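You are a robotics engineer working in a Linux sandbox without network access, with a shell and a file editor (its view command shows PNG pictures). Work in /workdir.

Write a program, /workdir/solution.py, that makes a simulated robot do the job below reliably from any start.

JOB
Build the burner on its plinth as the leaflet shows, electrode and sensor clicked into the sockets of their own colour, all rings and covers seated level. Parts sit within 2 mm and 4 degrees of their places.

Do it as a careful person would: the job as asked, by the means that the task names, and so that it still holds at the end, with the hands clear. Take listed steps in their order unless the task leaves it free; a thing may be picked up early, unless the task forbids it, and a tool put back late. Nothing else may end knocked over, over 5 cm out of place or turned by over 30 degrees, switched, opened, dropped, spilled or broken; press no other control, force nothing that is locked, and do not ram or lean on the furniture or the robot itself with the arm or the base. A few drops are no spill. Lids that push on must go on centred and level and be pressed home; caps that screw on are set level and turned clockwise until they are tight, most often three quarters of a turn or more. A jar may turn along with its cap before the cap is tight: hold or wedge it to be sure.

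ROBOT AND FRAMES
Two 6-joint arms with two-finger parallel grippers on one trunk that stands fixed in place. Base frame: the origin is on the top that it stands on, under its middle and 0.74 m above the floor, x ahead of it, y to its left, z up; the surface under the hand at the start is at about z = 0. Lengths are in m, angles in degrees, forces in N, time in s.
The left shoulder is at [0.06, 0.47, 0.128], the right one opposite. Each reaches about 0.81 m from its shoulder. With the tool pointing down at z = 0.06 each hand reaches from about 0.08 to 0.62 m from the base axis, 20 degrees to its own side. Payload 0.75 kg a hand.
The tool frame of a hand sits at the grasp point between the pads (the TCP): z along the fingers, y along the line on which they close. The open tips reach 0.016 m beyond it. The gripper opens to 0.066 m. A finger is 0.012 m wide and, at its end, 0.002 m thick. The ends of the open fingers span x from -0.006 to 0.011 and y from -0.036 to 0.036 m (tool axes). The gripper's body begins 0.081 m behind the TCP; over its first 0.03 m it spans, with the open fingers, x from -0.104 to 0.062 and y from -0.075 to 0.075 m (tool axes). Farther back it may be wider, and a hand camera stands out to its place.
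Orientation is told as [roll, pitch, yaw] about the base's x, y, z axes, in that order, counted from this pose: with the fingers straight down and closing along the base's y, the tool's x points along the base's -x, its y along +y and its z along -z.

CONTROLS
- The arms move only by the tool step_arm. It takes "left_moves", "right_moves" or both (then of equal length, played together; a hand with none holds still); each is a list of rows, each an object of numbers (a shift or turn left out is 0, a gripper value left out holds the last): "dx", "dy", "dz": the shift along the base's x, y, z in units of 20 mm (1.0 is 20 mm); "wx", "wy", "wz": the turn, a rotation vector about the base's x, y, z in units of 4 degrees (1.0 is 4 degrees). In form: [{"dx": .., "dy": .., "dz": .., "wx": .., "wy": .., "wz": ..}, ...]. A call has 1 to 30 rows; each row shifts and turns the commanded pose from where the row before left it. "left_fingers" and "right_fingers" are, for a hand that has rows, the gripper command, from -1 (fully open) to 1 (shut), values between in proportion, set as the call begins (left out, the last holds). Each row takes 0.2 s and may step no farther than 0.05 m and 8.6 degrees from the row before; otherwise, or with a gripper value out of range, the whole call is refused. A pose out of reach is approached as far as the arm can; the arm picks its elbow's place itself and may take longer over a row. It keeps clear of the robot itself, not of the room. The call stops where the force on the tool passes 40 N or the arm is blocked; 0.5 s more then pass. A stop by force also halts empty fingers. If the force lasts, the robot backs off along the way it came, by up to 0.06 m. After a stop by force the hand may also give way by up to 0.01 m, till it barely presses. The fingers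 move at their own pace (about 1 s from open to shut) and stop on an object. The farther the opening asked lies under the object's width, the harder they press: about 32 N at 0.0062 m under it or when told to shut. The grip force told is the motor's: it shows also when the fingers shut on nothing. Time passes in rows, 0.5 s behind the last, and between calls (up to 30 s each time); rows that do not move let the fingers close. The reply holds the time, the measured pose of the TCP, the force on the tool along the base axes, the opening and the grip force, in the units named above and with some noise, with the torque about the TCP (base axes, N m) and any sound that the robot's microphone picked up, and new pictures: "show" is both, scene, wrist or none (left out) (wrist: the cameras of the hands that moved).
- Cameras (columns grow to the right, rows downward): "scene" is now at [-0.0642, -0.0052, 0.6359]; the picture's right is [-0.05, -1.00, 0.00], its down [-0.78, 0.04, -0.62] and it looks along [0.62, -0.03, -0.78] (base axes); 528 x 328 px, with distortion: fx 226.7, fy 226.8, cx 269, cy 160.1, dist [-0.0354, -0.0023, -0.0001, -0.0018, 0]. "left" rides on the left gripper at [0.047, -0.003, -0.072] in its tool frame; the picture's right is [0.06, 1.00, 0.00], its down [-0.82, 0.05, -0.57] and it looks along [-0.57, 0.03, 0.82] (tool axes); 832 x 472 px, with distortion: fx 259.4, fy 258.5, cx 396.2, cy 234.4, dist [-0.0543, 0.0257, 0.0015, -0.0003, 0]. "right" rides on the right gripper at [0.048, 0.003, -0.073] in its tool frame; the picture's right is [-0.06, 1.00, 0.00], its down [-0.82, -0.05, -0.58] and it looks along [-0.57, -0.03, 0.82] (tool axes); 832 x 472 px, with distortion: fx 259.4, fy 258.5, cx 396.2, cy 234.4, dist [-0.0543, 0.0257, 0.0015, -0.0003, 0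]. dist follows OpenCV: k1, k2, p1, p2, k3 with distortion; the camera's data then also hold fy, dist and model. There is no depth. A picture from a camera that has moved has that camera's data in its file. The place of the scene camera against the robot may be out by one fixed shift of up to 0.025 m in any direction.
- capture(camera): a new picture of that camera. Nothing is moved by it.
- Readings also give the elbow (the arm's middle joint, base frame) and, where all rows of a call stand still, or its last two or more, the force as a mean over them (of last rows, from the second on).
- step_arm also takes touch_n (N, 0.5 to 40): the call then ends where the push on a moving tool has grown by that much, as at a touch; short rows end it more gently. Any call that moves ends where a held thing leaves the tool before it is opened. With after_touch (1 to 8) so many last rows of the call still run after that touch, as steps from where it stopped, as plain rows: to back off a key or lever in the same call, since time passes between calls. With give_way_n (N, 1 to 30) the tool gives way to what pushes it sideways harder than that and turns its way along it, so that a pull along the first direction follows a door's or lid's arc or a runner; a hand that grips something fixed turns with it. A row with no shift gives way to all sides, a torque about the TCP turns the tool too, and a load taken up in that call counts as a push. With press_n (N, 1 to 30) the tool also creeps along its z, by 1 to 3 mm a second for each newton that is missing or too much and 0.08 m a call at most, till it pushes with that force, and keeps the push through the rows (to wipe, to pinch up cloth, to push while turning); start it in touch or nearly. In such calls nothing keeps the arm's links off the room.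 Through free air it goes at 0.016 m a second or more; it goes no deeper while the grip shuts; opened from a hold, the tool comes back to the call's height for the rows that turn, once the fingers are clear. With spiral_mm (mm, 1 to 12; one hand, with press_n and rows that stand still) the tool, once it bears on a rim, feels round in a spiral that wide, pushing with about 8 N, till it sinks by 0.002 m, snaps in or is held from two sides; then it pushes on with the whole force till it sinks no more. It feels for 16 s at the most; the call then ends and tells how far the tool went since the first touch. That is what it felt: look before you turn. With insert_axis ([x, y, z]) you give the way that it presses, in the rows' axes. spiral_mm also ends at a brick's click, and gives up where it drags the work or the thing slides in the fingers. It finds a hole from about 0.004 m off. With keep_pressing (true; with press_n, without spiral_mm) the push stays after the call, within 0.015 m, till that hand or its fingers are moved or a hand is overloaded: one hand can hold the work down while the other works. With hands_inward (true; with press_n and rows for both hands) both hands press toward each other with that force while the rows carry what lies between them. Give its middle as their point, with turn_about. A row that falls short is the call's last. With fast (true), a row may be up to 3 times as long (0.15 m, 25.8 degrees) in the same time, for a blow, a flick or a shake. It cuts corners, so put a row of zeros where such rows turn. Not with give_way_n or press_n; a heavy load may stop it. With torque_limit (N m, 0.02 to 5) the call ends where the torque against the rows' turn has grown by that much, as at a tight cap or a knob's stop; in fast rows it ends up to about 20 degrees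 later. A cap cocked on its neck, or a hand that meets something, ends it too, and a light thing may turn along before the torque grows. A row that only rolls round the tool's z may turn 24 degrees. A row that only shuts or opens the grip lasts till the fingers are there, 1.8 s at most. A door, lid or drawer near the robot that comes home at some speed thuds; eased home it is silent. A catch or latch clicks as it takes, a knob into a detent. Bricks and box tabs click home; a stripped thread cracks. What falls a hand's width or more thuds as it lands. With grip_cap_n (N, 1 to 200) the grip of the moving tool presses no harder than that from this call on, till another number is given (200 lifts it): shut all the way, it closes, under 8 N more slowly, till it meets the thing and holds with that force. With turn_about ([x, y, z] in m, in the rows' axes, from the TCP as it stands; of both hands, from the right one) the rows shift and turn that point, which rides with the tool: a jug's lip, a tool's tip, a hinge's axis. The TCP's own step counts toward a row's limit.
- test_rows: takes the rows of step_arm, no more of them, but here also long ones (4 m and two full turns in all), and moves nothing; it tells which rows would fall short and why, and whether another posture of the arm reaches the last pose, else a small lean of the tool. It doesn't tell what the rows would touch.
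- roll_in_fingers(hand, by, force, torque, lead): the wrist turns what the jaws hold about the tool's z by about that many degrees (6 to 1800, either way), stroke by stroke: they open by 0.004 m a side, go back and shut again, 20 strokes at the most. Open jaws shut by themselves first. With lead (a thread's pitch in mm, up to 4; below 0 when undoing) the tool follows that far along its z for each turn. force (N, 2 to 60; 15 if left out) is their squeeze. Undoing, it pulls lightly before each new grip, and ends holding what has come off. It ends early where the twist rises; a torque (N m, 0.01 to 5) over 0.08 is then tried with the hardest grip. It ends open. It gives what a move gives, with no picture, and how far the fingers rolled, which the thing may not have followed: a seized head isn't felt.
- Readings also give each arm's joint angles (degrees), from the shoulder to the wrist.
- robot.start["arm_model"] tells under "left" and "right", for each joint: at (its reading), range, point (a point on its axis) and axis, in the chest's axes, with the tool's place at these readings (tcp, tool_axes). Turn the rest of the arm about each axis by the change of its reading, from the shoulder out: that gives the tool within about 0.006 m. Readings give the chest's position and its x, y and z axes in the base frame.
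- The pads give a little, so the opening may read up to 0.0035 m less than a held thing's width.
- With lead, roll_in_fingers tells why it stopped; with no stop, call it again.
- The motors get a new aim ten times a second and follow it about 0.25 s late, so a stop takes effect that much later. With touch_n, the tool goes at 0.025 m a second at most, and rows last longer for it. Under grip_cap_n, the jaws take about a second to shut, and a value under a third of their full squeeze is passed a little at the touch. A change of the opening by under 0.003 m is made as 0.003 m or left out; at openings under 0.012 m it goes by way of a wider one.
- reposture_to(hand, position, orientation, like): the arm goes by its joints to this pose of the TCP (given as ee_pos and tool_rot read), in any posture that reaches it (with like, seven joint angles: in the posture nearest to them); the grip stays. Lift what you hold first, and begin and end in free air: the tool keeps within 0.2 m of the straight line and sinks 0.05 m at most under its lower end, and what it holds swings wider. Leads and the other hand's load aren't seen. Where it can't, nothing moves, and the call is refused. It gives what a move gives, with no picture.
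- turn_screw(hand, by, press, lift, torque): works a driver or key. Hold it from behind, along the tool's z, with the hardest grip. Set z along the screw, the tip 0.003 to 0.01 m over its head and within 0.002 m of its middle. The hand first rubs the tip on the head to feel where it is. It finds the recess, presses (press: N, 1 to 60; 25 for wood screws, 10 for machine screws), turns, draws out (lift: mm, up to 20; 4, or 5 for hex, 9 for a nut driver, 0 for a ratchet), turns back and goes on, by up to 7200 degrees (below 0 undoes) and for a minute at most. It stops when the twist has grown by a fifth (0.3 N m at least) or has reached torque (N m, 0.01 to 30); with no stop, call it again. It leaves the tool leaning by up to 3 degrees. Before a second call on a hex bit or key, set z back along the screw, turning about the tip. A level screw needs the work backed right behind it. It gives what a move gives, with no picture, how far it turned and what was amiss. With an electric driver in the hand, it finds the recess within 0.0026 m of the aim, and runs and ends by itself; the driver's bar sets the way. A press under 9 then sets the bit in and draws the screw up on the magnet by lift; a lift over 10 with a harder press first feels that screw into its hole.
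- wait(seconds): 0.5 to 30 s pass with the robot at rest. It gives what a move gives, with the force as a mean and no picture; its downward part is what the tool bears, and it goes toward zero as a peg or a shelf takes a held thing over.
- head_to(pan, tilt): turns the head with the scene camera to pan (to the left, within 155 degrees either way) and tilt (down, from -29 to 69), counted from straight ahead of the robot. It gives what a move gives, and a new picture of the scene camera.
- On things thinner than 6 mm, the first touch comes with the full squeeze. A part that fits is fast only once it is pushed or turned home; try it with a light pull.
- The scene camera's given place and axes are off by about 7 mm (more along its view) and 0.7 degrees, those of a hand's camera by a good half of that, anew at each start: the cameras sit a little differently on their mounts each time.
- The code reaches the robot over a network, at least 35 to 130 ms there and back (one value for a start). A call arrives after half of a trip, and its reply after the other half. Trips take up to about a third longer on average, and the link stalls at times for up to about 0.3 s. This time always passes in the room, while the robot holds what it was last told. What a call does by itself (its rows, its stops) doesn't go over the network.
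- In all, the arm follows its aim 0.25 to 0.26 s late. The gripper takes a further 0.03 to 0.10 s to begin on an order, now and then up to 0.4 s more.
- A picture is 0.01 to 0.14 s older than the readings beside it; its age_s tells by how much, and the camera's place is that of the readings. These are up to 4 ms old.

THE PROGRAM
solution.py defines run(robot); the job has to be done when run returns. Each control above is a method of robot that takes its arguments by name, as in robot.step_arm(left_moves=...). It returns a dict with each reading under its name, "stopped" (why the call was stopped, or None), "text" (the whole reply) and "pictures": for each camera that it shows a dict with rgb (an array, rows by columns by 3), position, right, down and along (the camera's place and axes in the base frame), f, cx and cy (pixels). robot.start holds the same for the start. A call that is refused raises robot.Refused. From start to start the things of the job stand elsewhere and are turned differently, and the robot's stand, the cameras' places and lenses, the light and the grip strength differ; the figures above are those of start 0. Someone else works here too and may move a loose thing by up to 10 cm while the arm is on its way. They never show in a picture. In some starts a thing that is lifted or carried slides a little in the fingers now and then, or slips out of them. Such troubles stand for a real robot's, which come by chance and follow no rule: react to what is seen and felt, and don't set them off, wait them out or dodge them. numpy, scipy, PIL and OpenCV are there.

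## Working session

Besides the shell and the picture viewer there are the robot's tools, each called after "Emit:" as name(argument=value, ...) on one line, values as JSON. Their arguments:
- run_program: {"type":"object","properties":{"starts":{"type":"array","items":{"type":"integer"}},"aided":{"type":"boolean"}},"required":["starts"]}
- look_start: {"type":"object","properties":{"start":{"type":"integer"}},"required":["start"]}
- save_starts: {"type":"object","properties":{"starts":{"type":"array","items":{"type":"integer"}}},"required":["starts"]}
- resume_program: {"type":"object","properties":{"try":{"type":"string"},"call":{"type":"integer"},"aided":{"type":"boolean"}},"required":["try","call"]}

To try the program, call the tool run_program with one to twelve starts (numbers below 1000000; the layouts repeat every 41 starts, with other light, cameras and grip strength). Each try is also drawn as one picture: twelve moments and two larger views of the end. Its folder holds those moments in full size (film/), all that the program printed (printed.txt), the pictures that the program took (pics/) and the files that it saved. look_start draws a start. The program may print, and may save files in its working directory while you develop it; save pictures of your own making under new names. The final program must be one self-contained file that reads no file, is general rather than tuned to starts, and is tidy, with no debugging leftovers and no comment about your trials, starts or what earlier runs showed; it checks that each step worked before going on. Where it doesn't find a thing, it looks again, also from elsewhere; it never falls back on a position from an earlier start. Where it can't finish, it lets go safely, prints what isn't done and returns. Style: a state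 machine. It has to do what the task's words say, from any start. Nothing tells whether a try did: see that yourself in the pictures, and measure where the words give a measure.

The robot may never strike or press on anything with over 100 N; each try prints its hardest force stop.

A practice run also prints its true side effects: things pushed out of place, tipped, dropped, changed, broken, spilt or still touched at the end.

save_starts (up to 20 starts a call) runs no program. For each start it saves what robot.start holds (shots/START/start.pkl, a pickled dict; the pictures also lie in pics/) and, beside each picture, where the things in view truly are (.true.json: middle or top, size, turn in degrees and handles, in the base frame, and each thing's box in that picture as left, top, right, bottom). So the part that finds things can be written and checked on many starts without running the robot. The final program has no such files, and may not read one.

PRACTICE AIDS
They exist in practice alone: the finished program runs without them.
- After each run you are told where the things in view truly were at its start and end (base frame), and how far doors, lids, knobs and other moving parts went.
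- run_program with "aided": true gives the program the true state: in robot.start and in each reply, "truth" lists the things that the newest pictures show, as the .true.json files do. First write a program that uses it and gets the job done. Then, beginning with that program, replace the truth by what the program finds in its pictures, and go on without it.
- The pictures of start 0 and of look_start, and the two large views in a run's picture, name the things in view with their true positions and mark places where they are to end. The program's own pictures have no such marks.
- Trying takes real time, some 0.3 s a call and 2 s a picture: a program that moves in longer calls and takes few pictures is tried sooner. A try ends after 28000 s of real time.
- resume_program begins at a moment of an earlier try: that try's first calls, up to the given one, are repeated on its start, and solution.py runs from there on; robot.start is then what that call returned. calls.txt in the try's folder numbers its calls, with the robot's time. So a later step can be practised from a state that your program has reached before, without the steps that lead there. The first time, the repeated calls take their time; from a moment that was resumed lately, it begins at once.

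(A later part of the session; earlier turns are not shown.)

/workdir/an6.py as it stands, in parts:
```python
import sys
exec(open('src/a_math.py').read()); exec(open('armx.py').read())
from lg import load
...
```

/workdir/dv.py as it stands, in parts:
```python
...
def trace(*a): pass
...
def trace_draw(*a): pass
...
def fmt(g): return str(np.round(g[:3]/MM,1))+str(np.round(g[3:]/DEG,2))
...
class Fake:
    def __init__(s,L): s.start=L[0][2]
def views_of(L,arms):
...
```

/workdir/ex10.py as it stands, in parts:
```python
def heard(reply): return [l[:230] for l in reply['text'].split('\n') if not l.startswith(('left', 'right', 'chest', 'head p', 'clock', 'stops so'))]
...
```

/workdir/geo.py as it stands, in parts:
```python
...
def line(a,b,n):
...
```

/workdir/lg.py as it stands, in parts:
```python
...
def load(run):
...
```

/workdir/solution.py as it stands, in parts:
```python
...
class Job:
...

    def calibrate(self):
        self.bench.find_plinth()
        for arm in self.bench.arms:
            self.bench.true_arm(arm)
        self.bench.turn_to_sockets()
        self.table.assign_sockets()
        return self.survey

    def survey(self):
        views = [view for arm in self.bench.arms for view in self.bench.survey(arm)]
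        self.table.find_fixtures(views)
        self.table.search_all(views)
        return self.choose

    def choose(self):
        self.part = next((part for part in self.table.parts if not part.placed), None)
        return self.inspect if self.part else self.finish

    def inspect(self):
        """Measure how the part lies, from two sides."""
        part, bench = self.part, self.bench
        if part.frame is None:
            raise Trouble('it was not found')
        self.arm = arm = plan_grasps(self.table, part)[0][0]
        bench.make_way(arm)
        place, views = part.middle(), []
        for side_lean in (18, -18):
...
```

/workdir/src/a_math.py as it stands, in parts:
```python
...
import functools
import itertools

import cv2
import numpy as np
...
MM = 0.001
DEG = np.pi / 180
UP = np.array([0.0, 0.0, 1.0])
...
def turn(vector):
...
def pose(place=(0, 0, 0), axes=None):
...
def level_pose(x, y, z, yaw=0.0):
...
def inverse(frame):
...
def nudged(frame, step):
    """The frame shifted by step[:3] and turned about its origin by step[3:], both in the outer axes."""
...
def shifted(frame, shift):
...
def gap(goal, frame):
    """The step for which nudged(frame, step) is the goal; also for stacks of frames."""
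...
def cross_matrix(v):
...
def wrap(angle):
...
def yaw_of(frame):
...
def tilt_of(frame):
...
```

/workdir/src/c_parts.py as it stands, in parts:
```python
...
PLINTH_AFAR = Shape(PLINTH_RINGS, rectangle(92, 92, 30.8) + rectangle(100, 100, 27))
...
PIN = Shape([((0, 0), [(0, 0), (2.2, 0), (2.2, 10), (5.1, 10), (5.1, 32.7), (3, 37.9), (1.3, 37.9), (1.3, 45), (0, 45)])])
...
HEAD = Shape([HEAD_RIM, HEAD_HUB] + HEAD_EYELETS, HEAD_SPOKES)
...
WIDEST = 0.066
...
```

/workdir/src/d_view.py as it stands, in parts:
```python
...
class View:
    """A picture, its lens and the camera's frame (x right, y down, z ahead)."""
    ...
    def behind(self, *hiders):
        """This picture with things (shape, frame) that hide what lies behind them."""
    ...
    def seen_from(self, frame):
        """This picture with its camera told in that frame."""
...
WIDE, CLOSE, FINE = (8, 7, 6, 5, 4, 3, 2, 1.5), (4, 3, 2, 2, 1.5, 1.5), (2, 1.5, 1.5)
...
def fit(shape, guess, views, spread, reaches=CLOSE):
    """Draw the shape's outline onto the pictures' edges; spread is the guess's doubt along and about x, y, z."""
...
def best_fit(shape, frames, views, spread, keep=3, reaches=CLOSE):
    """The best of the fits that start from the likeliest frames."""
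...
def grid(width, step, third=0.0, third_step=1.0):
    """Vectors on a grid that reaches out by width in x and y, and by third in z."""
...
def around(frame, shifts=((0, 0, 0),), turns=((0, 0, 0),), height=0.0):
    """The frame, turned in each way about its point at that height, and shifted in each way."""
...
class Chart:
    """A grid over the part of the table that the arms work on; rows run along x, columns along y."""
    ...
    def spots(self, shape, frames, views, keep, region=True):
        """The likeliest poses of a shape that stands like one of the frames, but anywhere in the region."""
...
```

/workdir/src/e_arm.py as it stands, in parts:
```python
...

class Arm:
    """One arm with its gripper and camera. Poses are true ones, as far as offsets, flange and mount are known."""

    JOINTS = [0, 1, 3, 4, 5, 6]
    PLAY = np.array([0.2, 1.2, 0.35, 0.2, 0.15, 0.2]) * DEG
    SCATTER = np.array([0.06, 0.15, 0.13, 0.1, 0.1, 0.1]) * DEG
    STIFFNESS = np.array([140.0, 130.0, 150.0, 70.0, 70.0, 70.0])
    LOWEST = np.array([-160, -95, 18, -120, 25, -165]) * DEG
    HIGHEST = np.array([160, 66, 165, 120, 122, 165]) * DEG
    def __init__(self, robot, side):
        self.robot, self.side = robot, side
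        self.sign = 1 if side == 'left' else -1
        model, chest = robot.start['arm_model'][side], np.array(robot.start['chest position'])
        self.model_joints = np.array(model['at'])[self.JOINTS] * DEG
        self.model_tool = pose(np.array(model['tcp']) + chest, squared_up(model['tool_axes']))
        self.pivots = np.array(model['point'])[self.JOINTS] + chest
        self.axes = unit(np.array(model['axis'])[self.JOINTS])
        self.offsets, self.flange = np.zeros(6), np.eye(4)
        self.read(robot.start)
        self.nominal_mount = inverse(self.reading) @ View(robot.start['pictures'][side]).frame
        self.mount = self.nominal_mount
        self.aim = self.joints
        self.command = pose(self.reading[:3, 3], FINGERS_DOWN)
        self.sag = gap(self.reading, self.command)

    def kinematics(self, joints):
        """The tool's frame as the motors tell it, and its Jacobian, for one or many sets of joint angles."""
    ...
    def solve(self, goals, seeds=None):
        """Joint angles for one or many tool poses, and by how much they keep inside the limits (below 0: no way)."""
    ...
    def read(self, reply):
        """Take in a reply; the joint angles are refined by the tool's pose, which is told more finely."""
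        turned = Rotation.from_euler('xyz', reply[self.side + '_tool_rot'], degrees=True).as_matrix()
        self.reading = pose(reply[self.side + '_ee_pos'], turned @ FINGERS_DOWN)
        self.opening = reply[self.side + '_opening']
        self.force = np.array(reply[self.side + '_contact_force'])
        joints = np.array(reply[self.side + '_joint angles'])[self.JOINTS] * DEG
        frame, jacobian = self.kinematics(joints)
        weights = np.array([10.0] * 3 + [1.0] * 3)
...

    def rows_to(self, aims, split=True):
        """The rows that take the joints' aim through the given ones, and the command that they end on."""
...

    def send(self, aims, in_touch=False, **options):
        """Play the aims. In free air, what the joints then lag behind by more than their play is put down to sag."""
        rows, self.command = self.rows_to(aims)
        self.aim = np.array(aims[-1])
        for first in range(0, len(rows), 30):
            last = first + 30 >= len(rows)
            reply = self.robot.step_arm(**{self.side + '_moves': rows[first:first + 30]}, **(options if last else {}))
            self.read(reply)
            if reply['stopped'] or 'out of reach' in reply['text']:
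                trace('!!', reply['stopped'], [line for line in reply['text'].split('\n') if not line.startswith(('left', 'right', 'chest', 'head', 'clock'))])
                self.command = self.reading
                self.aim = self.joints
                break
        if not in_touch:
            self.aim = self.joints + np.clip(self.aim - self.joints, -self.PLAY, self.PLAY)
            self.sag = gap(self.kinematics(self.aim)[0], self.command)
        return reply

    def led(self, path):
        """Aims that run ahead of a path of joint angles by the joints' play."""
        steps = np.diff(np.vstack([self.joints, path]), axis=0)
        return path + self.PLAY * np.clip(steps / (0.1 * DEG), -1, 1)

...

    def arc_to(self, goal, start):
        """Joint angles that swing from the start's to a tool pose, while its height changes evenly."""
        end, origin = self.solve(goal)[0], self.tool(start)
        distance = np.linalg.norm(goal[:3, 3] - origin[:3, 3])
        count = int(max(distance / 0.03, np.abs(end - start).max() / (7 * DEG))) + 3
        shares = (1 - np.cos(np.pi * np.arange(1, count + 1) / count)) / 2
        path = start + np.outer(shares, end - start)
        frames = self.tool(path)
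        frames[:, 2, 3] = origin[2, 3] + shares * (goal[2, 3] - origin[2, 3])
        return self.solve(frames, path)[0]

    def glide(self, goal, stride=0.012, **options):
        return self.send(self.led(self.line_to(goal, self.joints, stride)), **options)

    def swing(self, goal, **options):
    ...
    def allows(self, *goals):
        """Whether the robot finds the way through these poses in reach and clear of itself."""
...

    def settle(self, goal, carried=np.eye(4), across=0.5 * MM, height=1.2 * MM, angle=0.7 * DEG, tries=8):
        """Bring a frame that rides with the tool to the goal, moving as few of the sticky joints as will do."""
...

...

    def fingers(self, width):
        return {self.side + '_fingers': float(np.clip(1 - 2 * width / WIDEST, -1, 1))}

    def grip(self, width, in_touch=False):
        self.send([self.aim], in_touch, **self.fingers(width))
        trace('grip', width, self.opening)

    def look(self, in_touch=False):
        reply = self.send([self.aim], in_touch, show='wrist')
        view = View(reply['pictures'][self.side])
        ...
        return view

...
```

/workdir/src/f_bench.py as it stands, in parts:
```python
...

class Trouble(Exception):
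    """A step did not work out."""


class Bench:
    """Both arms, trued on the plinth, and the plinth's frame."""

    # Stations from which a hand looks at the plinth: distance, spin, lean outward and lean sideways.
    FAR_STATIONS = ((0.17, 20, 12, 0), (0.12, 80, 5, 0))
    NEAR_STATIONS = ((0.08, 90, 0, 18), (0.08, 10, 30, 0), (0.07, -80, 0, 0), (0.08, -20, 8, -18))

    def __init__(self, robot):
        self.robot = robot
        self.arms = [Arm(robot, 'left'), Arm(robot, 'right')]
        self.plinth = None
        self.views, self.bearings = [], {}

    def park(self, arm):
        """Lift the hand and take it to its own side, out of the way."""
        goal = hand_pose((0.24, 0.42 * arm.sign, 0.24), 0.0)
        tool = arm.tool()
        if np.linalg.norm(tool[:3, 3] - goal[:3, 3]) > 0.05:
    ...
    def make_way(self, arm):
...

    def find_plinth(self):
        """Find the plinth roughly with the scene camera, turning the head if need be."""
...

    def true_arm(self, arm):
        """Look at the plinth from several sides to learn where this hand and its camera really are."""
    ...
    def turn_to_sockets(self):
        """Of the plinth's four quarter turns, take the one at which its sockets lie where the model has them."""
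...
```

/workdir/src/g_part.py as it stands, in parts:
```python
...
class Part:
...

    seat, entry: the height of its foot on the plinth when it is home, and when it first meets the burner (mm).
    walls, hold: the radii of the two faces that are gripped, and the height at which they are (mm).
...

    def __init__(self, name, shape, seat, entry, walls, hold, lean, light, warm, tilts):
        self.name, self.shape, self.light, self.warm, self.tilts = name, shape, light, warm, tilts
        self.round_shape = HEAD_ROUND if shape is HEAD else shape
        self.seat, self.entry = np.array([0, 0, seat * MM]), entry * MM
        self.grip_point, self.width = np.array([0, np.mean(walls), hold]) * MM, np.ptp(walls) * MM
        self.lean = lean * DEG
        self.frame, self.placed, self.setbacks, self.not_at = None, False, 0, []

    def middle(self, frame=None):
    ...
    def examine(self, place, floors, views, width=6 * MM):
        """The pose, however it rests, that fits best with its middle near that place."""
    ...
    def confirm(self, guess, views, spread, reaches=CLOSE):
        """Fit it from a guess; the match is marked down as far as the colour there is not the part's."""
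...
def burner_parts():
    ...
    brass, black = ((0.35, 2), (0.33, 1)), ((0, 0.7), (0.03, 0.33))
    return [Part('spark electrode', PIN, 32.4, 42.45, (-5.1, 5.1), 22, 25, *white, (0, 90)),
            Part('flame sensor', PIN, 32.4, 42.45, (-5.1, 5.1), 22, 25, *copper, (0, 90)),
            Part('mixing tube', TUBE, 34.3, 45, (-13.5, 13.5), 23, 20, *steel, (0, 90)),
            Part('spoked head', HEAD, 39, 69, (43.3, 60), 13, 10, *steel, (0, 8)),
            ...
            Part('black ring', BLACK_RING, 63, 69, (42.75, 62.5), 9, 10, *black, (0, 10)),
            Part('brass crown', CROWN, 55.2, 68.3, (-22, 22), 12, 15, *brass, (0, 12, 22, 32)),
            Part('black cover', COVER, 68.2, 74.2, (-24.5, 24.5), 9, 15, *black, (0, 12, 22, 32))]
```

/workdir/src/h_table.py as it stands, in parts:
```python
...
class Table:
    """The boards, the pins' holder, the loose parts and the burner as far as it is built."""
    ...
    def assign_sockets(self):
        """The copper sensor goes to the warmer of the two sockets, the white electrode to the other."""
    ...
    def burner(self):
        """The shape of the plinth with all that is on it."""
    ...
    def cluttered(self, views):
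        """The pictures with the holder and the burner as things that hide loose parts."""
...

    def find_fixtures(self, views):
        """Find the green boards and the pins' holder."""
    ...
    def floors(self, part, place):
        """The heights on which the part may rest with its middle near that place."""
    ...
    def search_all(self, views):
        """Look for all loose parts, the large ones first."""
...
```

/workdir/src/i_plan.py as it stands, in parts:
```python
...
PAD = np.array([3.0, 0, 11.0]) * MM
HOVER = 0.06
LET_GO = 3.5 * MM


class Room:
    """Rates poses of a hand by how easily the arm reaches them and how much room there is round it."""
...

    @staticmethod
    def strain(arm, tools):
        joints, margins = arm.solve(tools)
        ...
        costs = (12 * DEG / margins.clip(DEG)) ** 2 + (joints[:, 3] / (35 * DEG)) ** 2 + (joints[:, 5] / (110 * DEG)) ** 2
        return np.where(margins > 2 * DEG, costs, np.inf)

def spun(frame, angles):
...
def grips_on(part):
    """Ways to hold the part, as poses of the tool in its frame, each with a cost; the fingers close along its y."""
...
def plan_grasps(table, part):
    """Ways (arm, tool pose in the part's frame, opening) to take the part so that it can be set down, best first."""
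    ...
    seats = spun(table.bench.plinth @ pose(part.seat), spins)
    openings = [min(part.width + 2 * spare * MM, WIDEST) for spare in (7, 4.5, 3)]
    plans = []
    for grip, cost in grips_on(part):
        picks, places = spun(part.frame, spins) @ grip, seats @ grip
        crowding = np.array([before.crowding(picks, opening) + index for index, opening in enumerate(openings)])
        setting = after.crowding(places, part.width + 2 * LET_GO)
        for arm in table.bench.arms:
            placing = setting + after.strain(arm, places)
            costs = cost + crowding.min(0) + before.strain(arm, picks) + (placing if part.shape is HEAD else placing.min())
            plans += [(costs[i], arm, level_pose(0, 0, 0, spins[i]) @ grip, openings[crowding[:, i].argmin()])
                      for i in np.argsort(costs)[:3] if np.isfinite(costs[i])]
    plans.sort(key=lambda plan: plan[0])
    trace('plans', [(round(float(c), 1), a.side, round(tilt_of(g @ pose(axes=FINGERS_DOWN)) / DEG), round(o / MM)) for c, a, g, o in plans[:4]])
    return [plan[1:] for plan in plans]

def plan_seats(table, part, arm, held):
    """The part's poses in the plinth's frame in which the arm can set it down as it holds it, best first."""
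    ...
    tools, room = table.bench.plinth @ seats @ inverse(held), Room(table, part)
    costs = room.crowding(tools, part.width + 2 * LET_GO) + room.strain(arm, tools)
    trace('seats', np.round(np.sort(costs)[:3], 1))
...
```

```bash
cd /workdir && for s in 6 14 34; do echo == $s; grep -h 'EX' runs/016_start$s/notes.txt | cut -c1-420 | head -14; done; python3 - <<'E'
from dv import *
np.set_printoptions(linewidth=220)
for st in (34,6,14):
    R,h=pickle.load(open(f'runs/017_start{st}/fr.pkl','rb'))
    for tag in (('down',2),('down',5),('down',12),'shake','hook'):
        S=[r for r in R if r[0]==tag];Q=np.array([(r[2]-r[1])/DEG for r in S]);print(st,tag,Q[1:].mean(0),Q[1:].std(0))
E
```

```text
== 6
116 86.0 EX 0 tang before [ 0.  -0.3 11.8] [12.3  0.3 -1.9]
117 88.9 EX 0 {} after [6.4 0.  1.9] [ 6.2  1.3 14.7] []
118 90.5 EX   wait [6.4 0.1 1.7] [ 4.7  0.5 13.2] []
120 93.0 EX   up [3.7 0.1 3.4] [-2.9  0.7 -8.3] []
121 94.1 EX   up [-1.5 -0.6 14.2] [-1.7 -0.2 -9.2] []
143 112.4 EX 1 tang before [-2.9 -0.  12.6] [-6.3 -0.4 -4.6]
144 119.7 EX 1 {'spiral_mm': 3} after [ 3.2  0.2 -2.2] [-10.3   0.3  -6.2] ['the right tool went since the first touch: [-0.0001, 0.0, -0.0013]', 'heard: snap', 'stopped in row 2 (right hand): it sank and bears again, or is held from two sides; the commanded pose is now the measured one']
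145 121.3 EX   wait [ 3.1  0.2 -2.2] [-8.7  0.6 -6. ] []
147 123.8 EX   up [-1.7  1.6 -0.2] [ -4.6   0.6 -17. ] []
148 125.0 EX   up [-9.5  1.7  8.6] [ -2.2   0.8 -20.9] []
== 14
120 90.0 EX 0 tang before [-0.3 -0.1 11.5] [ 9.9  0.6 -2.9]
121 92.9 EX 0 {} after [ 2.9 -0.  -1.2] [-5.8 -0.4 12.4] ['heard: snap']
122 94.4 EX   wait [ 2.9 -0.  -1.2] [-7.3 -0.1 11.6] []
124 97.0 EX   up [-1.5  1.3 -1.1] [ -2.    0.9 -14.6] []
125 98.1 EX   up [-10.2   2.6   3.3] [ -3.    0.1 -19.2] []
== 34
130 105.5 EX 0 tang before [-0.2 -1.3 11.8] [ 7.7 -0.8  2. ]
131 108.5 EX 0 {} after [2.4 0.1 0.6] [-4.7  0.7 15.5] []
132 110.1 EX   wait [2.4 0.1 0.6] [-5.6  0.2 14.7] []
134 112.7 EX   up [-0.6  0.9 -0.1] [-11.3   0.6 -10.2] []
135 113.9 EX   up [-7.7  0.9  5.7] [-14.5   0.3 -16. ] []
34 ('down', 2) [-0.02  0.22 -0.18  0.    0.7  -0.02] [0.07 0.12 0.05 0.02 0.04 0.08]
34 ('down', 5) [ 0.02  0.17 -0.21 -0.01  0.67  0.04] [0.02 0.09 0.06 0.01 0.04 0.03]
34 ('down', 12) [-0.05  0.09 -0.    0.07  0.46 -0.06] [0.09 0.06 0.1  0.06 0.07 0.1 ]
34 shake [-0.11  0.6   0.42  0.19  0.22 -0.19] [0.07 0.12 0.11 0.06 0.11 0.09]
34 hook [ 0.07 -0.26 -0.1   0.35  0.47 -0.1 ] [0.08 0.09 0.15 0.05 0.14 0.21]
6 ('down', 2) [-0.05  0.09  0.4   0.2   0.12 -0.03] [0.08 0.11 0.14 0.02 0.09 0.09]
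6 ('down', 5) [-0.02 -0.01  0.3   0.2   0.14  0.02] [0.03 0.09 0.14 0.01 0.07 0.03]
6 ('down', 12) [-0.07 -0.08  0.57  0.21 -0.1  -0.02] [0.08 0.07 0.17 0.02 0.09 0.07]
6 shake [-0.07  0.45  0.92  0.07 -0.04 -0.14] [0.09 0.12 0.16 0.12 0.12 0.17]
6 hook [ 0.09 -0.41  0.2   0.28  0.24  0.11] [0.07 0.12 0.2  0.12 0.21 0.08]
14 ('down', 2) [ 0.01  0.29 -0.19  0.    0.66 -0.02] [0.06 0.12 0.15 0.03 0.07 0.08]
14 ('down', 5) [ 0.04  0.22 -0.08  0.04  0.59 -0.01] [0.02 0.08 0.14 0.02 0.08 0.03]
14 ('down', 12) [ 0.03  0.18 -0.03  0.1   0.44 -0.04] [0.04 0.07 0.12 0.02 0.08 0.07]
14 shake [-0.06  0.55  0.76  0.12  0.09 -0.2 ] [0.07 0.14 0.15 0.05 0.1  0.12]
14 hook [ 0.02 -0.39  0.19  0.35  0.37 -0.29] [0.1  0.13 0.19 0.05 0.11 0.11]
```

```bash
cd /workdir && cp -r src src_v15 && python3 - <<'E'
import re
def sub(f,a,b,cnt=1):
    s=open(f).read();assert a in s,(f,a);open(f,'w').write(s.replace(a,b,cnt))
def between(f,a,b,new):
    s=open(f).read();i=s.index(a);j=s.index(b,i) if b else len(s);open(f,'w').write(s[:i]+new+s[j:])
f='src/e_arm.py'
between(f,'class Arm:','    def __init__','''class Trouble(Exception):
    """A step did not work out."""


class Arm:
    """One arm with its gripper and camera. Poses are true ones, as far as offsets, flange and mount are known.

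    The joints are soft and sticky: each stays put while its aim is within PLAY of it. A quick step from
    HOOK away ends within SCATTER of the same place each time. STIFFNESS is in N m per radian.
    """

    JOINTS = [0, 1, 3, 4, 5, 6]
    SHOULDER = np.eye(6)[1]
    PLAY = np.array([0.2, 1.2, 0.35, 0.2, 0.2, 0.2]) * DEG
    HOOK = np.array([0.7, 0, 1.5, 1, 1, 1]) * DEG
    SCATTER = np.array([0.08, 0, 0.15, 0.1, 0.1, 0.15]) * DEG
    STIFFNESS = np.array([230.0, 230.0, 450.0, 130.0, 130.0, 130.0])
    LOWEST = np.array([-160, -95, 18, -120, 25, -165]) * DEG
    HIGHEST = np.array([160, 66, 165, 120, 122, 165]) * DEG

''')
sub(f,"        self.offsets, self.flange = np.zeros(6), np.eye(4)\n","        self.offsets, self.flange = np.zeros(6), np.eye(4)\n        self.latched = False\n")
sub(f,"""        joints = np.array(reply[self.side + '_joint angles'])""","""        for sound in re.findall(r'snap|pop', ' '.join(re.findall(r'heard:.*', reply.get('text', '')))):
            self.latched = sound == 'snap'
        trace('heard', re.findall(r'heard:.*', reply.get('text', ''))) if 'heard' in reply.get('text', '') else None
        joints = np.array(reply[self.side + '_joint angles'])""")
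between(f,'    def send(','    def led(','''    def send(self, aims, in_touch=False, **options):
        """Play the aims. In free air, what the joints then lag behind by more than their play is put down to sag."""
        rows, command = self.rows_to(aims)
        for first in range(0, len(rows), 30):
            last = first + 30 >= len(rows)
            reply = self.robot.step_arm(**{self.side + '_moves': rows[first:first + 30]}, **(options if last else {}))
            self.read(reply)
            if reply['stopped'] or 'out of reach' in reply['text']:
                trace('!!', reply['stopped'], [line[:200] for line in reply['text'].split('\\n') if 'reach' in line])
                self.command, self.aim = self.reading, self.kinematics_aim()
                if in_touch:
                    return reply
                raise Trouble('the arm was stopped on its way')
        self.command, self.aim = command, np.array(aims[-1])
        if not in_touch:
            self.aim = self.joints + np.clip(self.aim - self.joints, -self.PLAY, self.PLAY)
            self.sag = gap(self.kinematics(self.aim)[0], self.command)
        return reply

'''.replace("self.kinematics_aim()","self.joints + np.linalg.solve(self.kinematics(self.joints)[1], self.sag)"))
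between(f,'    def arc_to(','    def glide(','''    def arc_to(self, goal, start):
        """Joint angles that swing from the start's to a tool pose, with the tool in a flat arch."""
        end, origin = self.solve(goal)[0], self.tool(start)
        distance = np.linalg.norm(goal[:3, 3] - origin[:3, 3])
        count = int(max(distance / 0.03, np.abs(end - start).max() / (7 * DEG))) + 3
        shares = (1 - np.cos(np.pi * np.arange(1, count + 1) / count)) / 2
        path = start + np.outer(shares, end - start)
        frames = self.tool(path)
        arch = min(0.1 * distance, 0.02) * np.sin(np.pi * shares)
        frames[:, 2, 3] = origin[2, 3] + shares * (goal[2, 3] - origin[2, 3]) + arch
        arched, margins = self.solve(frames, path)
        return np.where(margins[:, None] > 0, arched, path)

''')
between(f,'    def settle(','    def fingers(','''    def dipped(self, carried, height):
        """The joint angles at which the shoulder alone brings a frame that rides with the tool to that height."""
        joints = self.joints
        for _ in range(4):
            place = (self.tool(joints) @ carried)[:3, 3]
            joints = joints + self.SHOULDER * (place[2] - height) / np.linalg.norm(place[:2] - self.pivots[0, :2])
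        return joints

    def dip(self, carried, height):
        """Go on down by the shoulder alone, so that the other joints stay exactly as they are."""
        way = self.dipped(carried, height) - self.joints
        count = int(abs(way[1]) / (0.25 * DEG)) + 1
        self.send([self.aim + way * (i + 1) / count for i in range(count)], in_touch=True)

    def rise(self, height):
        """Go up by about that much by the shoulder alone."""
        start = np.where(self.SHOULDER, self.joints - self.PLAY, self.aim)
        way = self.dipped(np.eye(4), self.tool()[2, 3] + height) - self.joints
        self.send([start + way * share for share in np.linspace(0, 1, 5)], in_touch=True)

    def steer(self, goal, carried, across=0.45 * MM, angle=DEG, tries=12):
        """Hovering, set the other joints so that a dip takes a frame that rides with the tool through the goal."""
        weights = 1 / np.array([across] * 3 + [angle, angle, 2 * angle])
        upward = np.where(self.kinematics(self.joints)[1][2] < 0, -1, 1)
        leads, uses = -upward * self.PLAY, np.zeros(6)
        trace_history = []
        for _ in range(tries):
            joints = self.dipped(carried, goal[2, 3])
            tool = self.tool(joints)
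            error = gap(goal, tool @ carried) * weights
            trace_history.append((round(float(np.linalg.norm(error[:3])), 1), round(float(np.linalg.norm(error[3:])), 1)))
            if max(np.linalg.norm(error[:3]), np.linalg.norm(error[3:])) < 1:
                break
            jacobian = self.kinematics(joints + self.offsets)[1]
            jacobian[:3] -= cross_matrix(tool[:3, :3] @ carried[:3, 3]) @ jacobian[3:]
            step = self.sparing_step(jacobian * weights[:, None], error)
            used, target = step * self.HOOK != 0, self.joints + step
            back, end = (np.where(used, target + lead, self.aim) for lead in (upward * self.HOOK, leads))
            self.send([back, back, end], in_touch=True)
            trace_history.append(''.join(map(str, np.flatnonzero(used))))
            uses += used
            leads += used * (target - self.joints) / uses.clip(1, 2.5)
        trace('steer', *trace_history, fmt(error / weights))

    def sparing_step(self, jacobian, error):
        """The joint step that leaves the least error, counting the scatter of each joint that is moved."""
        scatter = 0.5 * (jacobian ** 2).sum(0) * self.SCATTER ** 2
        choices = []
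        for used in np.array(list(itertools.product((True, False), repeat=6))):
            if used[1] and used.sum() > 1:
                step, columns = np.zeros(6), jacobian[:, used]
                step[used] = np.linalg.solve(columns.T @ columns + np.eye(used.sum()) * 0.02 / DEG ** 2, columns.T @ error)
                choices.append((((error - jacobian @ step) ** 2).sum() + scatter[used].sum(), step))
        return min(choices, key=lambda choice: choice[0])[1]

    def press(self, force):
        """Aim the soft joints further on, so that the tool bears down harder by that force."""
        way = self.kinematics(self.joints)[1][:3].T @ (-force * UP) / self.STIFFNESS
        self.send([self.aim + way / 2, self.aim + way], in_touch=True)

    def feel_in(self, force):
        """Let the robot feel round for a hole under the tool and press into it."""
        self.send([self.aim] * 2, in_touch=True, press_n=force, spiral_mm=3, insert_axis=[0, 0, -1])

    def relax(self):
        self.send([(self.aim + self.joints) / 2, self.joints], in_touch=True)

''')
sub(f,'''    def grip(self, width, in_touch=False):
        self.send([self.aim], in_touch, **self.fingers(width))''','''    def grip(self, width):
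        self.send([self.aim], in_touch=True, **self.fingers(width))''')
sub(f,'''    def look(self, in_touch=False):
        reply = self.send([self.aim], in_touch, show='wrist')''','''    def look(self):
        reply = self.send([self.aim], in_touch=True, show='wrist')''')
sub('src/a_math.py','import itertools\n','import itertools\nimport re\n')

f='src/f_bench.py'
between(f,'class Trouble','class Bench','')
between(f,'    def find_plinth(','    def true_arm','''    def calibrate(self):
        """True both arms on the plinth, which has to stay where it is meanwhile."""
        self.views, self.bearings = [], {}
        for arm in self.arms:
            arm.offsets, arm.flange = np.zeros(6), np.eye(4)
        self.plinth = before = self.spot_plinth()
        for arm in self.arms:
            self.true_arm(arm)
        if np.linalg.norm(gap(self.spot_plinth(), before)[:2]) > 6 * MM:
            raise Trouble('the plinth was moved')
        self.views = list(self.bearings)
        self.turn_to_sockets()

    def spot_plinth(self):
        """The plinth's rough pose as the scene camera sees it, turning the head if need be."""
        for arm in self.arms:
            self.park(arm)
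        for pan in (0, 20, -20):
            view = View(self.robot.head_to(pan=pan, tilt=54)['pictures']['scene'])
            seen = find_square([view], PLINTH_AFAR, 0.01)
            trace('scene', round(seen.match, 2), seen.frame[:3, 3], yaw_of(seen.frame) / DEG)
            if seen.match > 0.3:
                return level_pose(*seen.frame[:2, 3], 0, yaw_of(seen.frame))
        raise Trouble('the plinth was not found')

''')
sub(f,'class Bench:','''def find_square(views, shape, doubt):
    """The best fit of a shape with the plinth's outline anywhere on the table, up to quarter turns."""
    frames = Chart(3 * MM).spots(PLINTH_AFAR, [level_pose(0, 0, 0, yaw * DEG) for yaw in range(0, 90, 3)], views, 3)
    return max((fit(shape, frame, views, [0.01, 0.01, doubt, 100 * doubt * DEG, 100 * doubt * DEG, 3 * DEG]) for frame in frames),
               key=lambda sighting: sighting.match)


class Bench:''')
s=open(f).read()
s+='''
    def look_round(self, arm, place):
        """Two close pictures of a place, from different sides."""
        self.make_way(arm)
        views = []
        for station in ((0, 8, 18), (0, 8, -18), (0, -12, 10), (0, 25, 0), (60, 0, 0), (-60, 0, 0)):
            goal = self.station(arm, place, 0.085, *station)
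            if len(views) < 2 and arm.allows(goal):
                arm.swing(goal, **arm.fingers(WIDEST))
                views.append(arm.look())
        if not views:
            raise Trouble('no camera gets near it')
        return views
'''
open(f,'w').write(s)

f='src/g_part.py'
sub(f,"    seat, entry: the height of its foot on the plinth when it is home, and when it first meets the burner (mm).","    heights: of its foot on the plinth when it is home, where it has to be best centred, and when it is clear (mm).")
sub(f,"name, shape, seat, entry, walls","name, shape, heights, walls")
sub(f,"        self.seat, self.entry = np.array([0, 0, seat * MM]), entry * MM\n","        self.seat, self.entry, self.clear = UP * heights[0] * MM, heights[1] * MM, heights[2] * MM\n")
sub(f,"self.frame, self.placed, self.setbacks, self.not_at = None, False, 0, []","self.frame, self.placed, self.not_at = None, False, []")
s=open(f).read()
for a,b in (("32.4, 42.45,","(33, 42, 42.5),"),("34.3, 45,","(34.3, 44, 45),"),("39, 69,","(39, 61, 69),"),("55, 61,","(55, 58, 61),"),("63, 69,","(63, 65, 69),"),("55.2, 68.3,","(55.2, 64, 68.3),"),("68.2, 74.2,","(68.2, 70, 74.2),")):
    assert a in s;s=s.replace(a,b)
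open(f,'w').write(s)

f='src/h_table.py'
sub(f,'    def find_fixtures(','''    def find_plinth(self, views):
        """Find the plinth anew; of its quarter turns, the one nearest to what it had is taken."""
        bench = self.bench
        frame = find_square(views, PLINTH_AFAR, MM).frame
        quarters = np.round(wrap(yaw_of(bench.plinth) - yaw_of(frame)) / (np.pi / 2))
        frame = level_pose(*frame[:2, 3], 0, yaw_of(frame) + quarters * np.pi / 2)
        seen = fit(self.burner(), frame, views, [3 * MM, 3 * MM, MM, 0.3 * DEG, 0.3 * DEG, 2 * DEG])
        trace('find plinth', round(seen.match, 2), fmt(gap(seen.frame, bench.plinth)))
        if seen.match < 0.2:
            raise Trouble('the plinth was not found')
        bench.plinth = level_pose(*seen.frame[:2, 3], 0, yaw_of(seen.frame))

    def find_fixtures(''')

f='src/i_plan.py'
sub(f,"LET_GO = 3.5 * MM\n","SPARES = np.array([7, 4.5, 3]) * MM\n")
sub(f,"""    @staticmethod
    def strain""",'''    def openings(self, tools, width):
        """For each pose the best opening round a thing that wide, and its cost."""
        openings = np.minimum(width + 2 * SPARES, WIDEST)
        costs = np.array([self.crowding(tools, opening) + index for index, opening in enumerate(openings)])
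        return openings[costs.argmin(0)], costs.min(0)

    @staticmethod
    def strain''')
sub(f,"""        return np.where(margins > 2 * DEG, costs, np.inf)""","""        wrists = (tools[:, :2, 3] - 0.2 * tools[:, :2, 2])[:, None]
        forearms = wrists + np.linspace(0, 0.5, 6)[:, None] * (arm.pivots[0, :2] - wrists)
        by_trunk = (0.2 - np.linalg.norm(forearms, axis=2).min(1)).clip(0)
        return np.where(margins > 2 * DEG, costs + (by_trunk / 0.015) ** 2, np.inf)""")
between(f,"    openings = [min(part.width","    plans.sort(","""    plans = []
    for grip, cost in grips_on(part):
        picks, places = spun(part.frame, spins) @ grip, seats @ grip
        openings, crowding = before.openings(picks, part.width)
        setting = after.openings(places, part.width)[1]
        for arm in table.bench.arms:
            placing = setting + after.strain(arm, places)
            costs = cost + crowding + before.strain(arm, picks) + (placing if part.shape is HEAD else placing.min())
            plans += [(costs[i], arm, level_pose(0, 0, 0, spins[i]) @ grip, openings[i])
                      for i in np.argsort(costs)[:13:4] if np.isfinite(costs[i])]
""")
sub(f,"""    return [plan[1:] for plan in plans]""","""    if not plans:
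        raise Trouble('it is out of reach')
    return [plan[1:] for plan in plans]""")
sub(f,"room.crowding(tools, part.width + 2 * LET_GO) + room","room.openings(tools, part.width)[1] + room")
E
cat > src/j_job.py <<'E'


# ---------------------------------------------------------------- the job

class Hold:
    """A part in a hand: its frame in the tool's, as last measured, and as it was taken or has slid since."""

    def __init__(self, arm, part):
        self.arm, self.part, self.taken_from = arm, part, part.frame
        frame = inverse(arm.tool()) @ part.frame
        off_centre = frame[1, 3] + np.sign(-frame[1, 3]) * part.grip_point[1]
        self.frame = self.gripped = shifted(frame, (0, -off_centre, 0))

    def holds(self):
        return -4 * MM < self.arm.opening - self.part.width < 3 * MM

    def check(self):
        if not self.holds():
            raise Trouble('it is not between the fingers')

    def place(self):
        return self.arm.tool() @ self.frame

    def tool_for(self, frame):
        return frame @ inverse(self.frame)

    def measure(self, view):
        """Measure how it sits in the fingers; it may have slid down, swivelled between them or tipped."""
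        self.check()
        views, shape = [view.seen_from(self.arm.tool(view.joints))], self.part.shape
        spread, down = [0.6 * MM] * 3 + [2 * DEG] * 3, -UP @ self.arm.tool()[:3, :3]
        tips = np.arange(-8, 9, 2) if self.part.grip_point[1] else [0]
        turns = [(np.cross((0, 1, 0), down) * tip + (0, swivel, 0)) * DEG for tip in tips for swivel in range(-15, 16, 3)]
        frames = np.array([pose(PAD + down * slide * MM, turn(turned)) @ pose(-PAD) @ self.gripped
                           for turned in turns for slide in np.arange(-3, 10.1, 1)])
        seen, slid = fit(shape, self.gripped, views, spread), best_fit(shape, frames, views, spread)
        trace('hold', round(seen.match, 2), seen.count, fmt(gap(seen.frame, self.gripped)), 'slid', round(slid.match, 2), fmt(gap(slid.frame, self.gripped)))
        if slid.match > seen.match + 0.08:
            seen, self.gripped = slid, slid.frame
        self.frame = seen.frame
        trace_draw(views, shape, seen.frame)


class Job:
    """The state machine: each state is a method that returns the next one, or raises Trouble."""

    MOST_SETBACKS = 8

    def __init__(self, robot):
        self.robot = robot
        self.bench = Bench(robot)
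        self.table = Table(self.bench)
        self.calibrated = False
        self.part = self.arm = self.hold = None
        self.plinth = self.seat = None
        self.setbacks = 0

    def run(self):
        state = self.calibrate
        while state:
            trace('==', state.__name__, self.part and self.part.name)
            try:
                state = state()
            except (Trouble, self.robot.Refused) as trouble:
                trace('TROUBLE', trouble)
                print(f'{self.part.name if self.part else "setting up"}: {trouble}')
                self.setbacks += 1
                if state in (self.give_up, self.finish):
                    state = self.finish if state == self.give_up else None
                elif self.setbacks > self.MOST_SETBACKS:
                    state = self.give_up
                else:
                    state = self.survey if self.calibrated else self.calibrate
        missing = [part.name for part in self.table.parts if not part.placed]
        print('Not done: ' + ', '.join(missing) if missing else 'The burner is built.')

    # ---- finding things

    def calibrate(self):
        self.bench.calibrate()
        self.table.assign_sockets()
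        self.calibrated = True
        return self.survey

    def survey(self):
        """Find the plinth and, unless a part is in hand, all that is still loose."""
        bench, table = self.bench, self.table
        if self.hold and not self.hold.holds():
            self.hold = None
        views = []
        for arm in sorted(bench.arms, key=lambda arm: arm is not self.arm):
            bench.park(arm)
        for arm in bench.arms:
            if not (self.hold and arm is self.arm):
                views += bench.survey(arm, 0.03 * (self.setbacks % 3 - (self.setbacks > 0)))
        table.find_plinth(views)
        if self.hold:
            return self.bring
        table.find_fixtures(views)
        table.search_all(views)
        return self.choose

    def choose(self):
        self.part = next((part for part in self.table.parts if not part.placed), None)
        if self.part is None:
            return self.finish
        if self.part.frame is None:
            self.part.not_at.clear()
            raise Trouble('it was not found')
        return self.inspect

    def inspect(self):
        """Measure from close by how the part lies."""
        part, table = self.part, self.table
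        place = part.middle()
        part.not_at.append(place)
        self.arm = plan_grasps(table, part)[0][0]
        views = table.cluttered(self.bench.look_round(self.arm, place))
        seen = part.examine(place, table.floors(part, place), views, 9 * MM)
        trace('inspect', round(seen.match, 2), seen.tint, (part.middle(seen.frame) - place) / MM, seen.frame[:3, 3], round(tilt_of(seen.frame) / DEG, 1))
        trace_draw(views, part.shape, seen.frame)
        if seen.match < 0.25:
            raise Trouble('it is not where it was seen')
        part.frame = seen.frame
        part.not_at.pop()
        return self.grasp

    # ---- taking a part

    def backed_off(self, tool):
        """The tool's pose drawn back till the fingers are clear of the part."""
        part = self.part
        return tool @ pose(-UP * (part.shape.height - part.grip_point[2] + 14 * MM))

    def pick_grasp(self):
        """The best grasp that the robot can get to, trying one arm before the other."""
        plans = plan_grasps(self.table, self.part)
        for arm in sorted(self.bench.arms, key=lambda arm: arm is not plans[0][0]):
            for _, grip, opening in [plan for plan in plans if plan[0] is arm][:25]:
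                self.bench.make_way(arm)
                goal = self.part.frame @ grip
                if arm.allows(shifted(self.backed_off(goal), UP * 0.04), self.backed_off(goal), goal):
                    return arm, grip, opening
        raise Trouble('it is out of reach')

    def grasp(self):
        part = self.part
        arm, grip, opening = self.pick_grasp()
        self.arm = arm
        above = self.backed_off(part.frame @ grip)
        arm.swing(shifted(above, UP * 0.04), **arm.fingers(opening))
        arm.glide(shifted(above, UP * 0.012))
        arm.glide(above, 4 * MM)
        views = self.table.cluttered([arm.look()])
        seen = part.confirm(part.frame, views, [1.5 * MM, 1.5 * MM, 0.5 * MM] + [DEG] * 3)
        trace('last look', round(seen.match, 2), seen.tint, fmt(gap(seen.frame, part.frame)))
        trace_draw(views, part.shape, seen.frame)
        if seen.match < 0.22:
            raise Trouble('it was moved')
        part.frame = seen.frame
        self.reach_round(part.frame @ grip)
        hold = Hold(arm, part)
        arm.latched = False
        arm.grip(0)
        if not hold.holds():
            arm.grip(opening)
            arm.glide(above)
            hold.check()
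        self.hold = hold
        return self.lift

    def reach_round(self, goal):
        """Bring the open fingers down round the part; if they end too far off, draw back and aim anew."""
        arm, miss = self.arm, np.zeros(3)
        for _ in range(4):
            arm.glide(self.backed_off(shifted(goal, miss)), 6 * MM)
            arm.steer(self.backed_off(shifted(goal, miss)), np.eye(4), MM, 1.5 * DEG, 5)
            arm.glide(shifted(goal, miss + UP * 2 * MM), 5 * MM)
            for _ in range(3):
                if arm.tool()[2, 3] > goal[2, 3] + 1.2 * MM:
                    arm.dip(np.eye(4), goal[2, 3])
            error = gap(goal, arm.tool())
            trace('reach', fmt(error))
            if np.linalg.norm(error[:2]) < 2 * MM and abs(error[2]) < 1.8 * MM:
                return
            miss = miss + 0.7 * error[:3].clip(-3 * MM, 3 * MM)
        arm.glide(self.backed_off(goal), 6 * MM)
        raise Trouble('the fingers do not get round it')

    def travel_height(self):
        return max(self.table.burner().height, 0.058) + 0.03

    def lift(self):
        arm = self.arm
        start = arm.tool()
        arm.glide(shifted(start, UP * 0.015), 4 * MM, in_touch=True)
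        self.hold.check()
        arm.glide(shifted(start, UP * (self.travel_height() - self.part.frame[2, 3])))
        self.hold.measure(arm.look())
        return self.bring

    # ---- setting it in its place

    def target(self, height):
        """The part's pose straight over its seat, with its foot at that height."""
        return self.plinth @ shifted(self.seat, UP * (height - self.seat[2, 3]))

    def offset(self, frame):
        """A pose of the part against its seat, in the plinth's axes."""
        return gap(inverse(self.plinth) @ frame, self.seat)

    def measure_plinth(self, views, place):
        """Measure the plinth in these pictures, in which the part is at that place."""
        views = [view.behind((self.part.shape, place)) for view in views]
        seen = best_fit(self.table.burner(), around(self.plinth, grid(4 * MM, MM)), views, [3 * MM, 3 * MM, MM] + [0.5 * DEG] * 3, 2)
        trace('plinth', round(seen.match, 2), seen.count, fmt(gap(seen.frame, self.plinth)))
        trace_draw(views, self.table.burner(), seen.frame, self.seat[:3, 3])
        if seen.match < 0.25:
            raise Trouble('the plinth was moved')
        self.plinth = seen.frame
        self.bench.plinth = level_pose(*seen.frame[:2, 3], 0, yaw_of(seen.frame))

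    def look_at_both(self):
        view = self.arm.look()
        self.hold.measure(view)
        self.measure_plinth([view], self.hold.place())

    def bring(self):
        arm, part, hold = self.arm, self.part, self.hold
        self.bench.make_way(arm)
        self.plinth = self.bench.plinth
        for self.seat in plan_seats(self.table, part, arm, hold.frame)[:60:3]:
            above = hold.tool_for(self.target(self.travel_height()))
            if arm.allows(above, hold.tool_for(self.target(part.seat[2]))):
                arm.swing(above)
                self.look_at_both()
                return self.align
        raise Trouble('its place is out of reach')

    def align(self):
        arm, part, hold = self.arm, self.part, self.hold
        for height in (18 * MM, 8 * MM):
            arm.glide(hold.tool_for(self.target(part.clear + height)), 6 * MM)
        self.look_at_both()
        for _ in range(3):
            arm.steer(self.target(part.entry), hold.frame)
            expected = self.offset(hold.place())
            self.look_at_both()
            if np.linalg.norm((self.offset(hold.place()) - expected)[:2]) < 0.5 * MM:
                break
        trace('aligned', fmt(self.offset(hold.place())))
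        return self.insert

    def left_to_go(self):
        return self.offset(self.hold.place())[2]

    def insert(self):
        arm, part, hold = self.arm, self.part, self.hold
        home = self.target(part.seat[2] - 3 * MM)
        if part.entry - part.seat[2] > 12 * MM:
            arm.dip(hold.frame, self.target(part.entry - 4 * MM)[2, 3])
            trace('dipped', fmt(self.offset(hold.place())), arm.force)
            arm.glide(hold.tool_for(home), 2 * MM, in_touch=True)
        else:
            arm.dip(hold.frame, home[2, 3])
        trace('inserted', fmt(self.offset(hold.place())), arm.force)
        for _ in range(2):
            if self.left_to_go() > MM:
                arm.press(3)
                trace('nudged', fmt(self.offset(hold.place())), arm.force)
        if part.shape is PIN:
            return self.click if self.left_to_go() < 4 * MM else self.withdraw
        self.look_at_both()
        offset = self.offset(hold.place())
        trace('in', fmt(offset))
        return self.release if offset[2] < 2.5 * MM and np.hypot(*offset[3:5]) < 3.5 * DEG else self.withdraw

    def click(self):
        """Press a pin harder and harder till its latch is heard."""
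        arm = self.arm
        for _ in range(8):
            if arm.latched or arm.force[2] > 32:
                break
            arm.press(3.5)
            trace('pressed', fmt(self.offset(self.hold.place())), arm.force)
        if not arm.latched:
            arm.feel_in(16)
            trace('felt', fmt(self.offset(self.hold.place())), arm.force)
        return self.release if arm.latched else self.withdraw

    def withdraw(self):
        """The part did not go home: lift it off for another try."""
        arm = self.arm
        arm.relax()
        arm.glide(shifted(arm.tool(), UP * (self.part.clear + 0.02 - self.hold.place()[2, 3])), 4 * MM, in_touch=True)
        self.setbacks += 1
        if self.setbacks > self.MOST_SETBACKS:
            raise Trouble('it does not go home')
        self.look_at_both()
        return self.align

    def let_go(self):
        arm = self.arm
        arm.relax()
        trace('relaxed', fmt(self.offset(self.hold.place())), arm.force)
        arm.grip(Room(self.table, self.part).openings(arm.tool()[None], self.part.width)[0][0])
        trace('let go', fmt(self.offset(self.hold.place())), arm.force)
        self.hold = None
        arm.rise(8 * MM)
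        arm.glide(self.backed_off(arm.tool()), 6 * MM)

    def release(self):
        self.let_go()
        return self.verify

    def verify(self):
        """Measure where the part has come to sit; if that is not good enough, it is taken again."""
        part, seat = self.part, self.plinth @ self.seat
        views = self.bench.look_round(self.arm, part.middle(seat))
        self.measure_plinth(views, seat)
        views = [view.behind((self.table.burner(), self.plinth)) for view in views]
        jolts = around(self.plinth @ self.seat, grid(3 * MM, 1.5 * MM, 3 * MM, 1.5 * MM), grid(6 * DEG, 3 * DEG))
        seen = part.confirm(best_fit(part.shape, jolts, views, [2 * MM] * 3 + [3 * DEG] * 3).frame, views, [MM] * 3 + [DEG] * 3, FINE)
        offset = self.offset(seen.frame)
        trace('verify', round(seen.match, 2), seen.tint, fmt(offset))
        trace_draw(views, part.shape, seen.frame)
        part.frame = seen.frame
        if part.shape is not PIN:
            if seen.match < 0.25:
                raise Trouble('it is not on its seat')
            if np.linalg.norm(offset[:3]) > 1.8 * MM or np.hypot(*offset[3:5]) > 2.5 * DEG:
                self.setbacks += 1
                if self.setbacks > self.MOST_SETBACKS:
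                    raise Trouble('it does not sit well')
                return self.grasp
        part.placed, self.setbacks = True, 0
        return self.choose

    # ---- ending

    def give_up(self):
        """Put a part that is still in hand back where it was taken."""
        arm, hold = self.arm, self.hold
        if hold and hold.holds():
            self.bench.park(arm)
            for height in (self.travel_height(), 0.03, 0.015):
                arm.swing(hold.tool_for(shifted(hold.taken_from, UP * height)))
            arm.steer(shifted(hold.taken_from, UP * 5 * MM), hold.frame)
            arm.dip(hold.frame, hold.taken_from[2, 3] - 2 * MM)
            self.let_go()
        return self.finish

    def finish(self):
        for arm in sorted(self.bench.arms, key=lambda arm: arm is not self.arm):
            self.bench.park(arm)


def run(robot):
    Job(robot).run()
E
python3 build.py dev && python3 - <<'E'
from dv import *
b,V,L=bench(14,0)
a=b.arms[1];a.read(L[-1][2]);q=a.dipped(np.eye(4),0.1);print(a.tool()[:3,3],a.tool(q)[:3,3],(q-a.joints)/DEG)
print(len(V));t=Table(b);t0=time.time();p=b.plinth.copy();t.find_plinth(V[-6:]);print(fmt(gap(b.plinth,p)),time.time()-t0)
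E
```

```text
1633 lines
[ 0.36 -0.3   0.26] [ 0.38 -0.29  0.1 ] [ 0.  24.7  0.   0.   0.   0. ]
18
[-0.1 -0.1  0. ][ 0.    0.   -0.13] 1.7588629722595215
```

```bash
cd /workdir && cat > ed.py <<'E'
def sub(f,a,b,cnt=1):
    f='/workdir/src/'+f;s=open(f).read();assert a in s,(f,a);open(f,'w').write(s.replace(a,b,cnt))
def between(f,a,b,new):
    f='/workdir/src/'+f;s=open(f).read();i=s.index(a);j=s.index(b,i) if b else len(s);open(f,'w').write(s[:i]+new+s[j:])
E
python3 - <<'E'
from ed import *
between('j_job.py','    def __init__(self, arm, part):','    def holds','''    def __init__(self, arm, part, grip):
        self.arm, self.part, self.taken_from = arm, part, part.frame
        pad = pose(PAD)
        miss = gap(inverse(arm.tool()) @ part.frame @ grip @ pad, pad)
        not_centred_by_fingers = miss * (1, 0, 1, 0, 1, 0)
        self.frame = self.gripped = nudged(pad, not_centred_by_fingers) @ inverse(grip @ pad)

''')
sub('j_job.py','Hold(arm, part)','Hold(arm, part, grip)')
E
python3 build.py dev
```

```text
1634 lines
```

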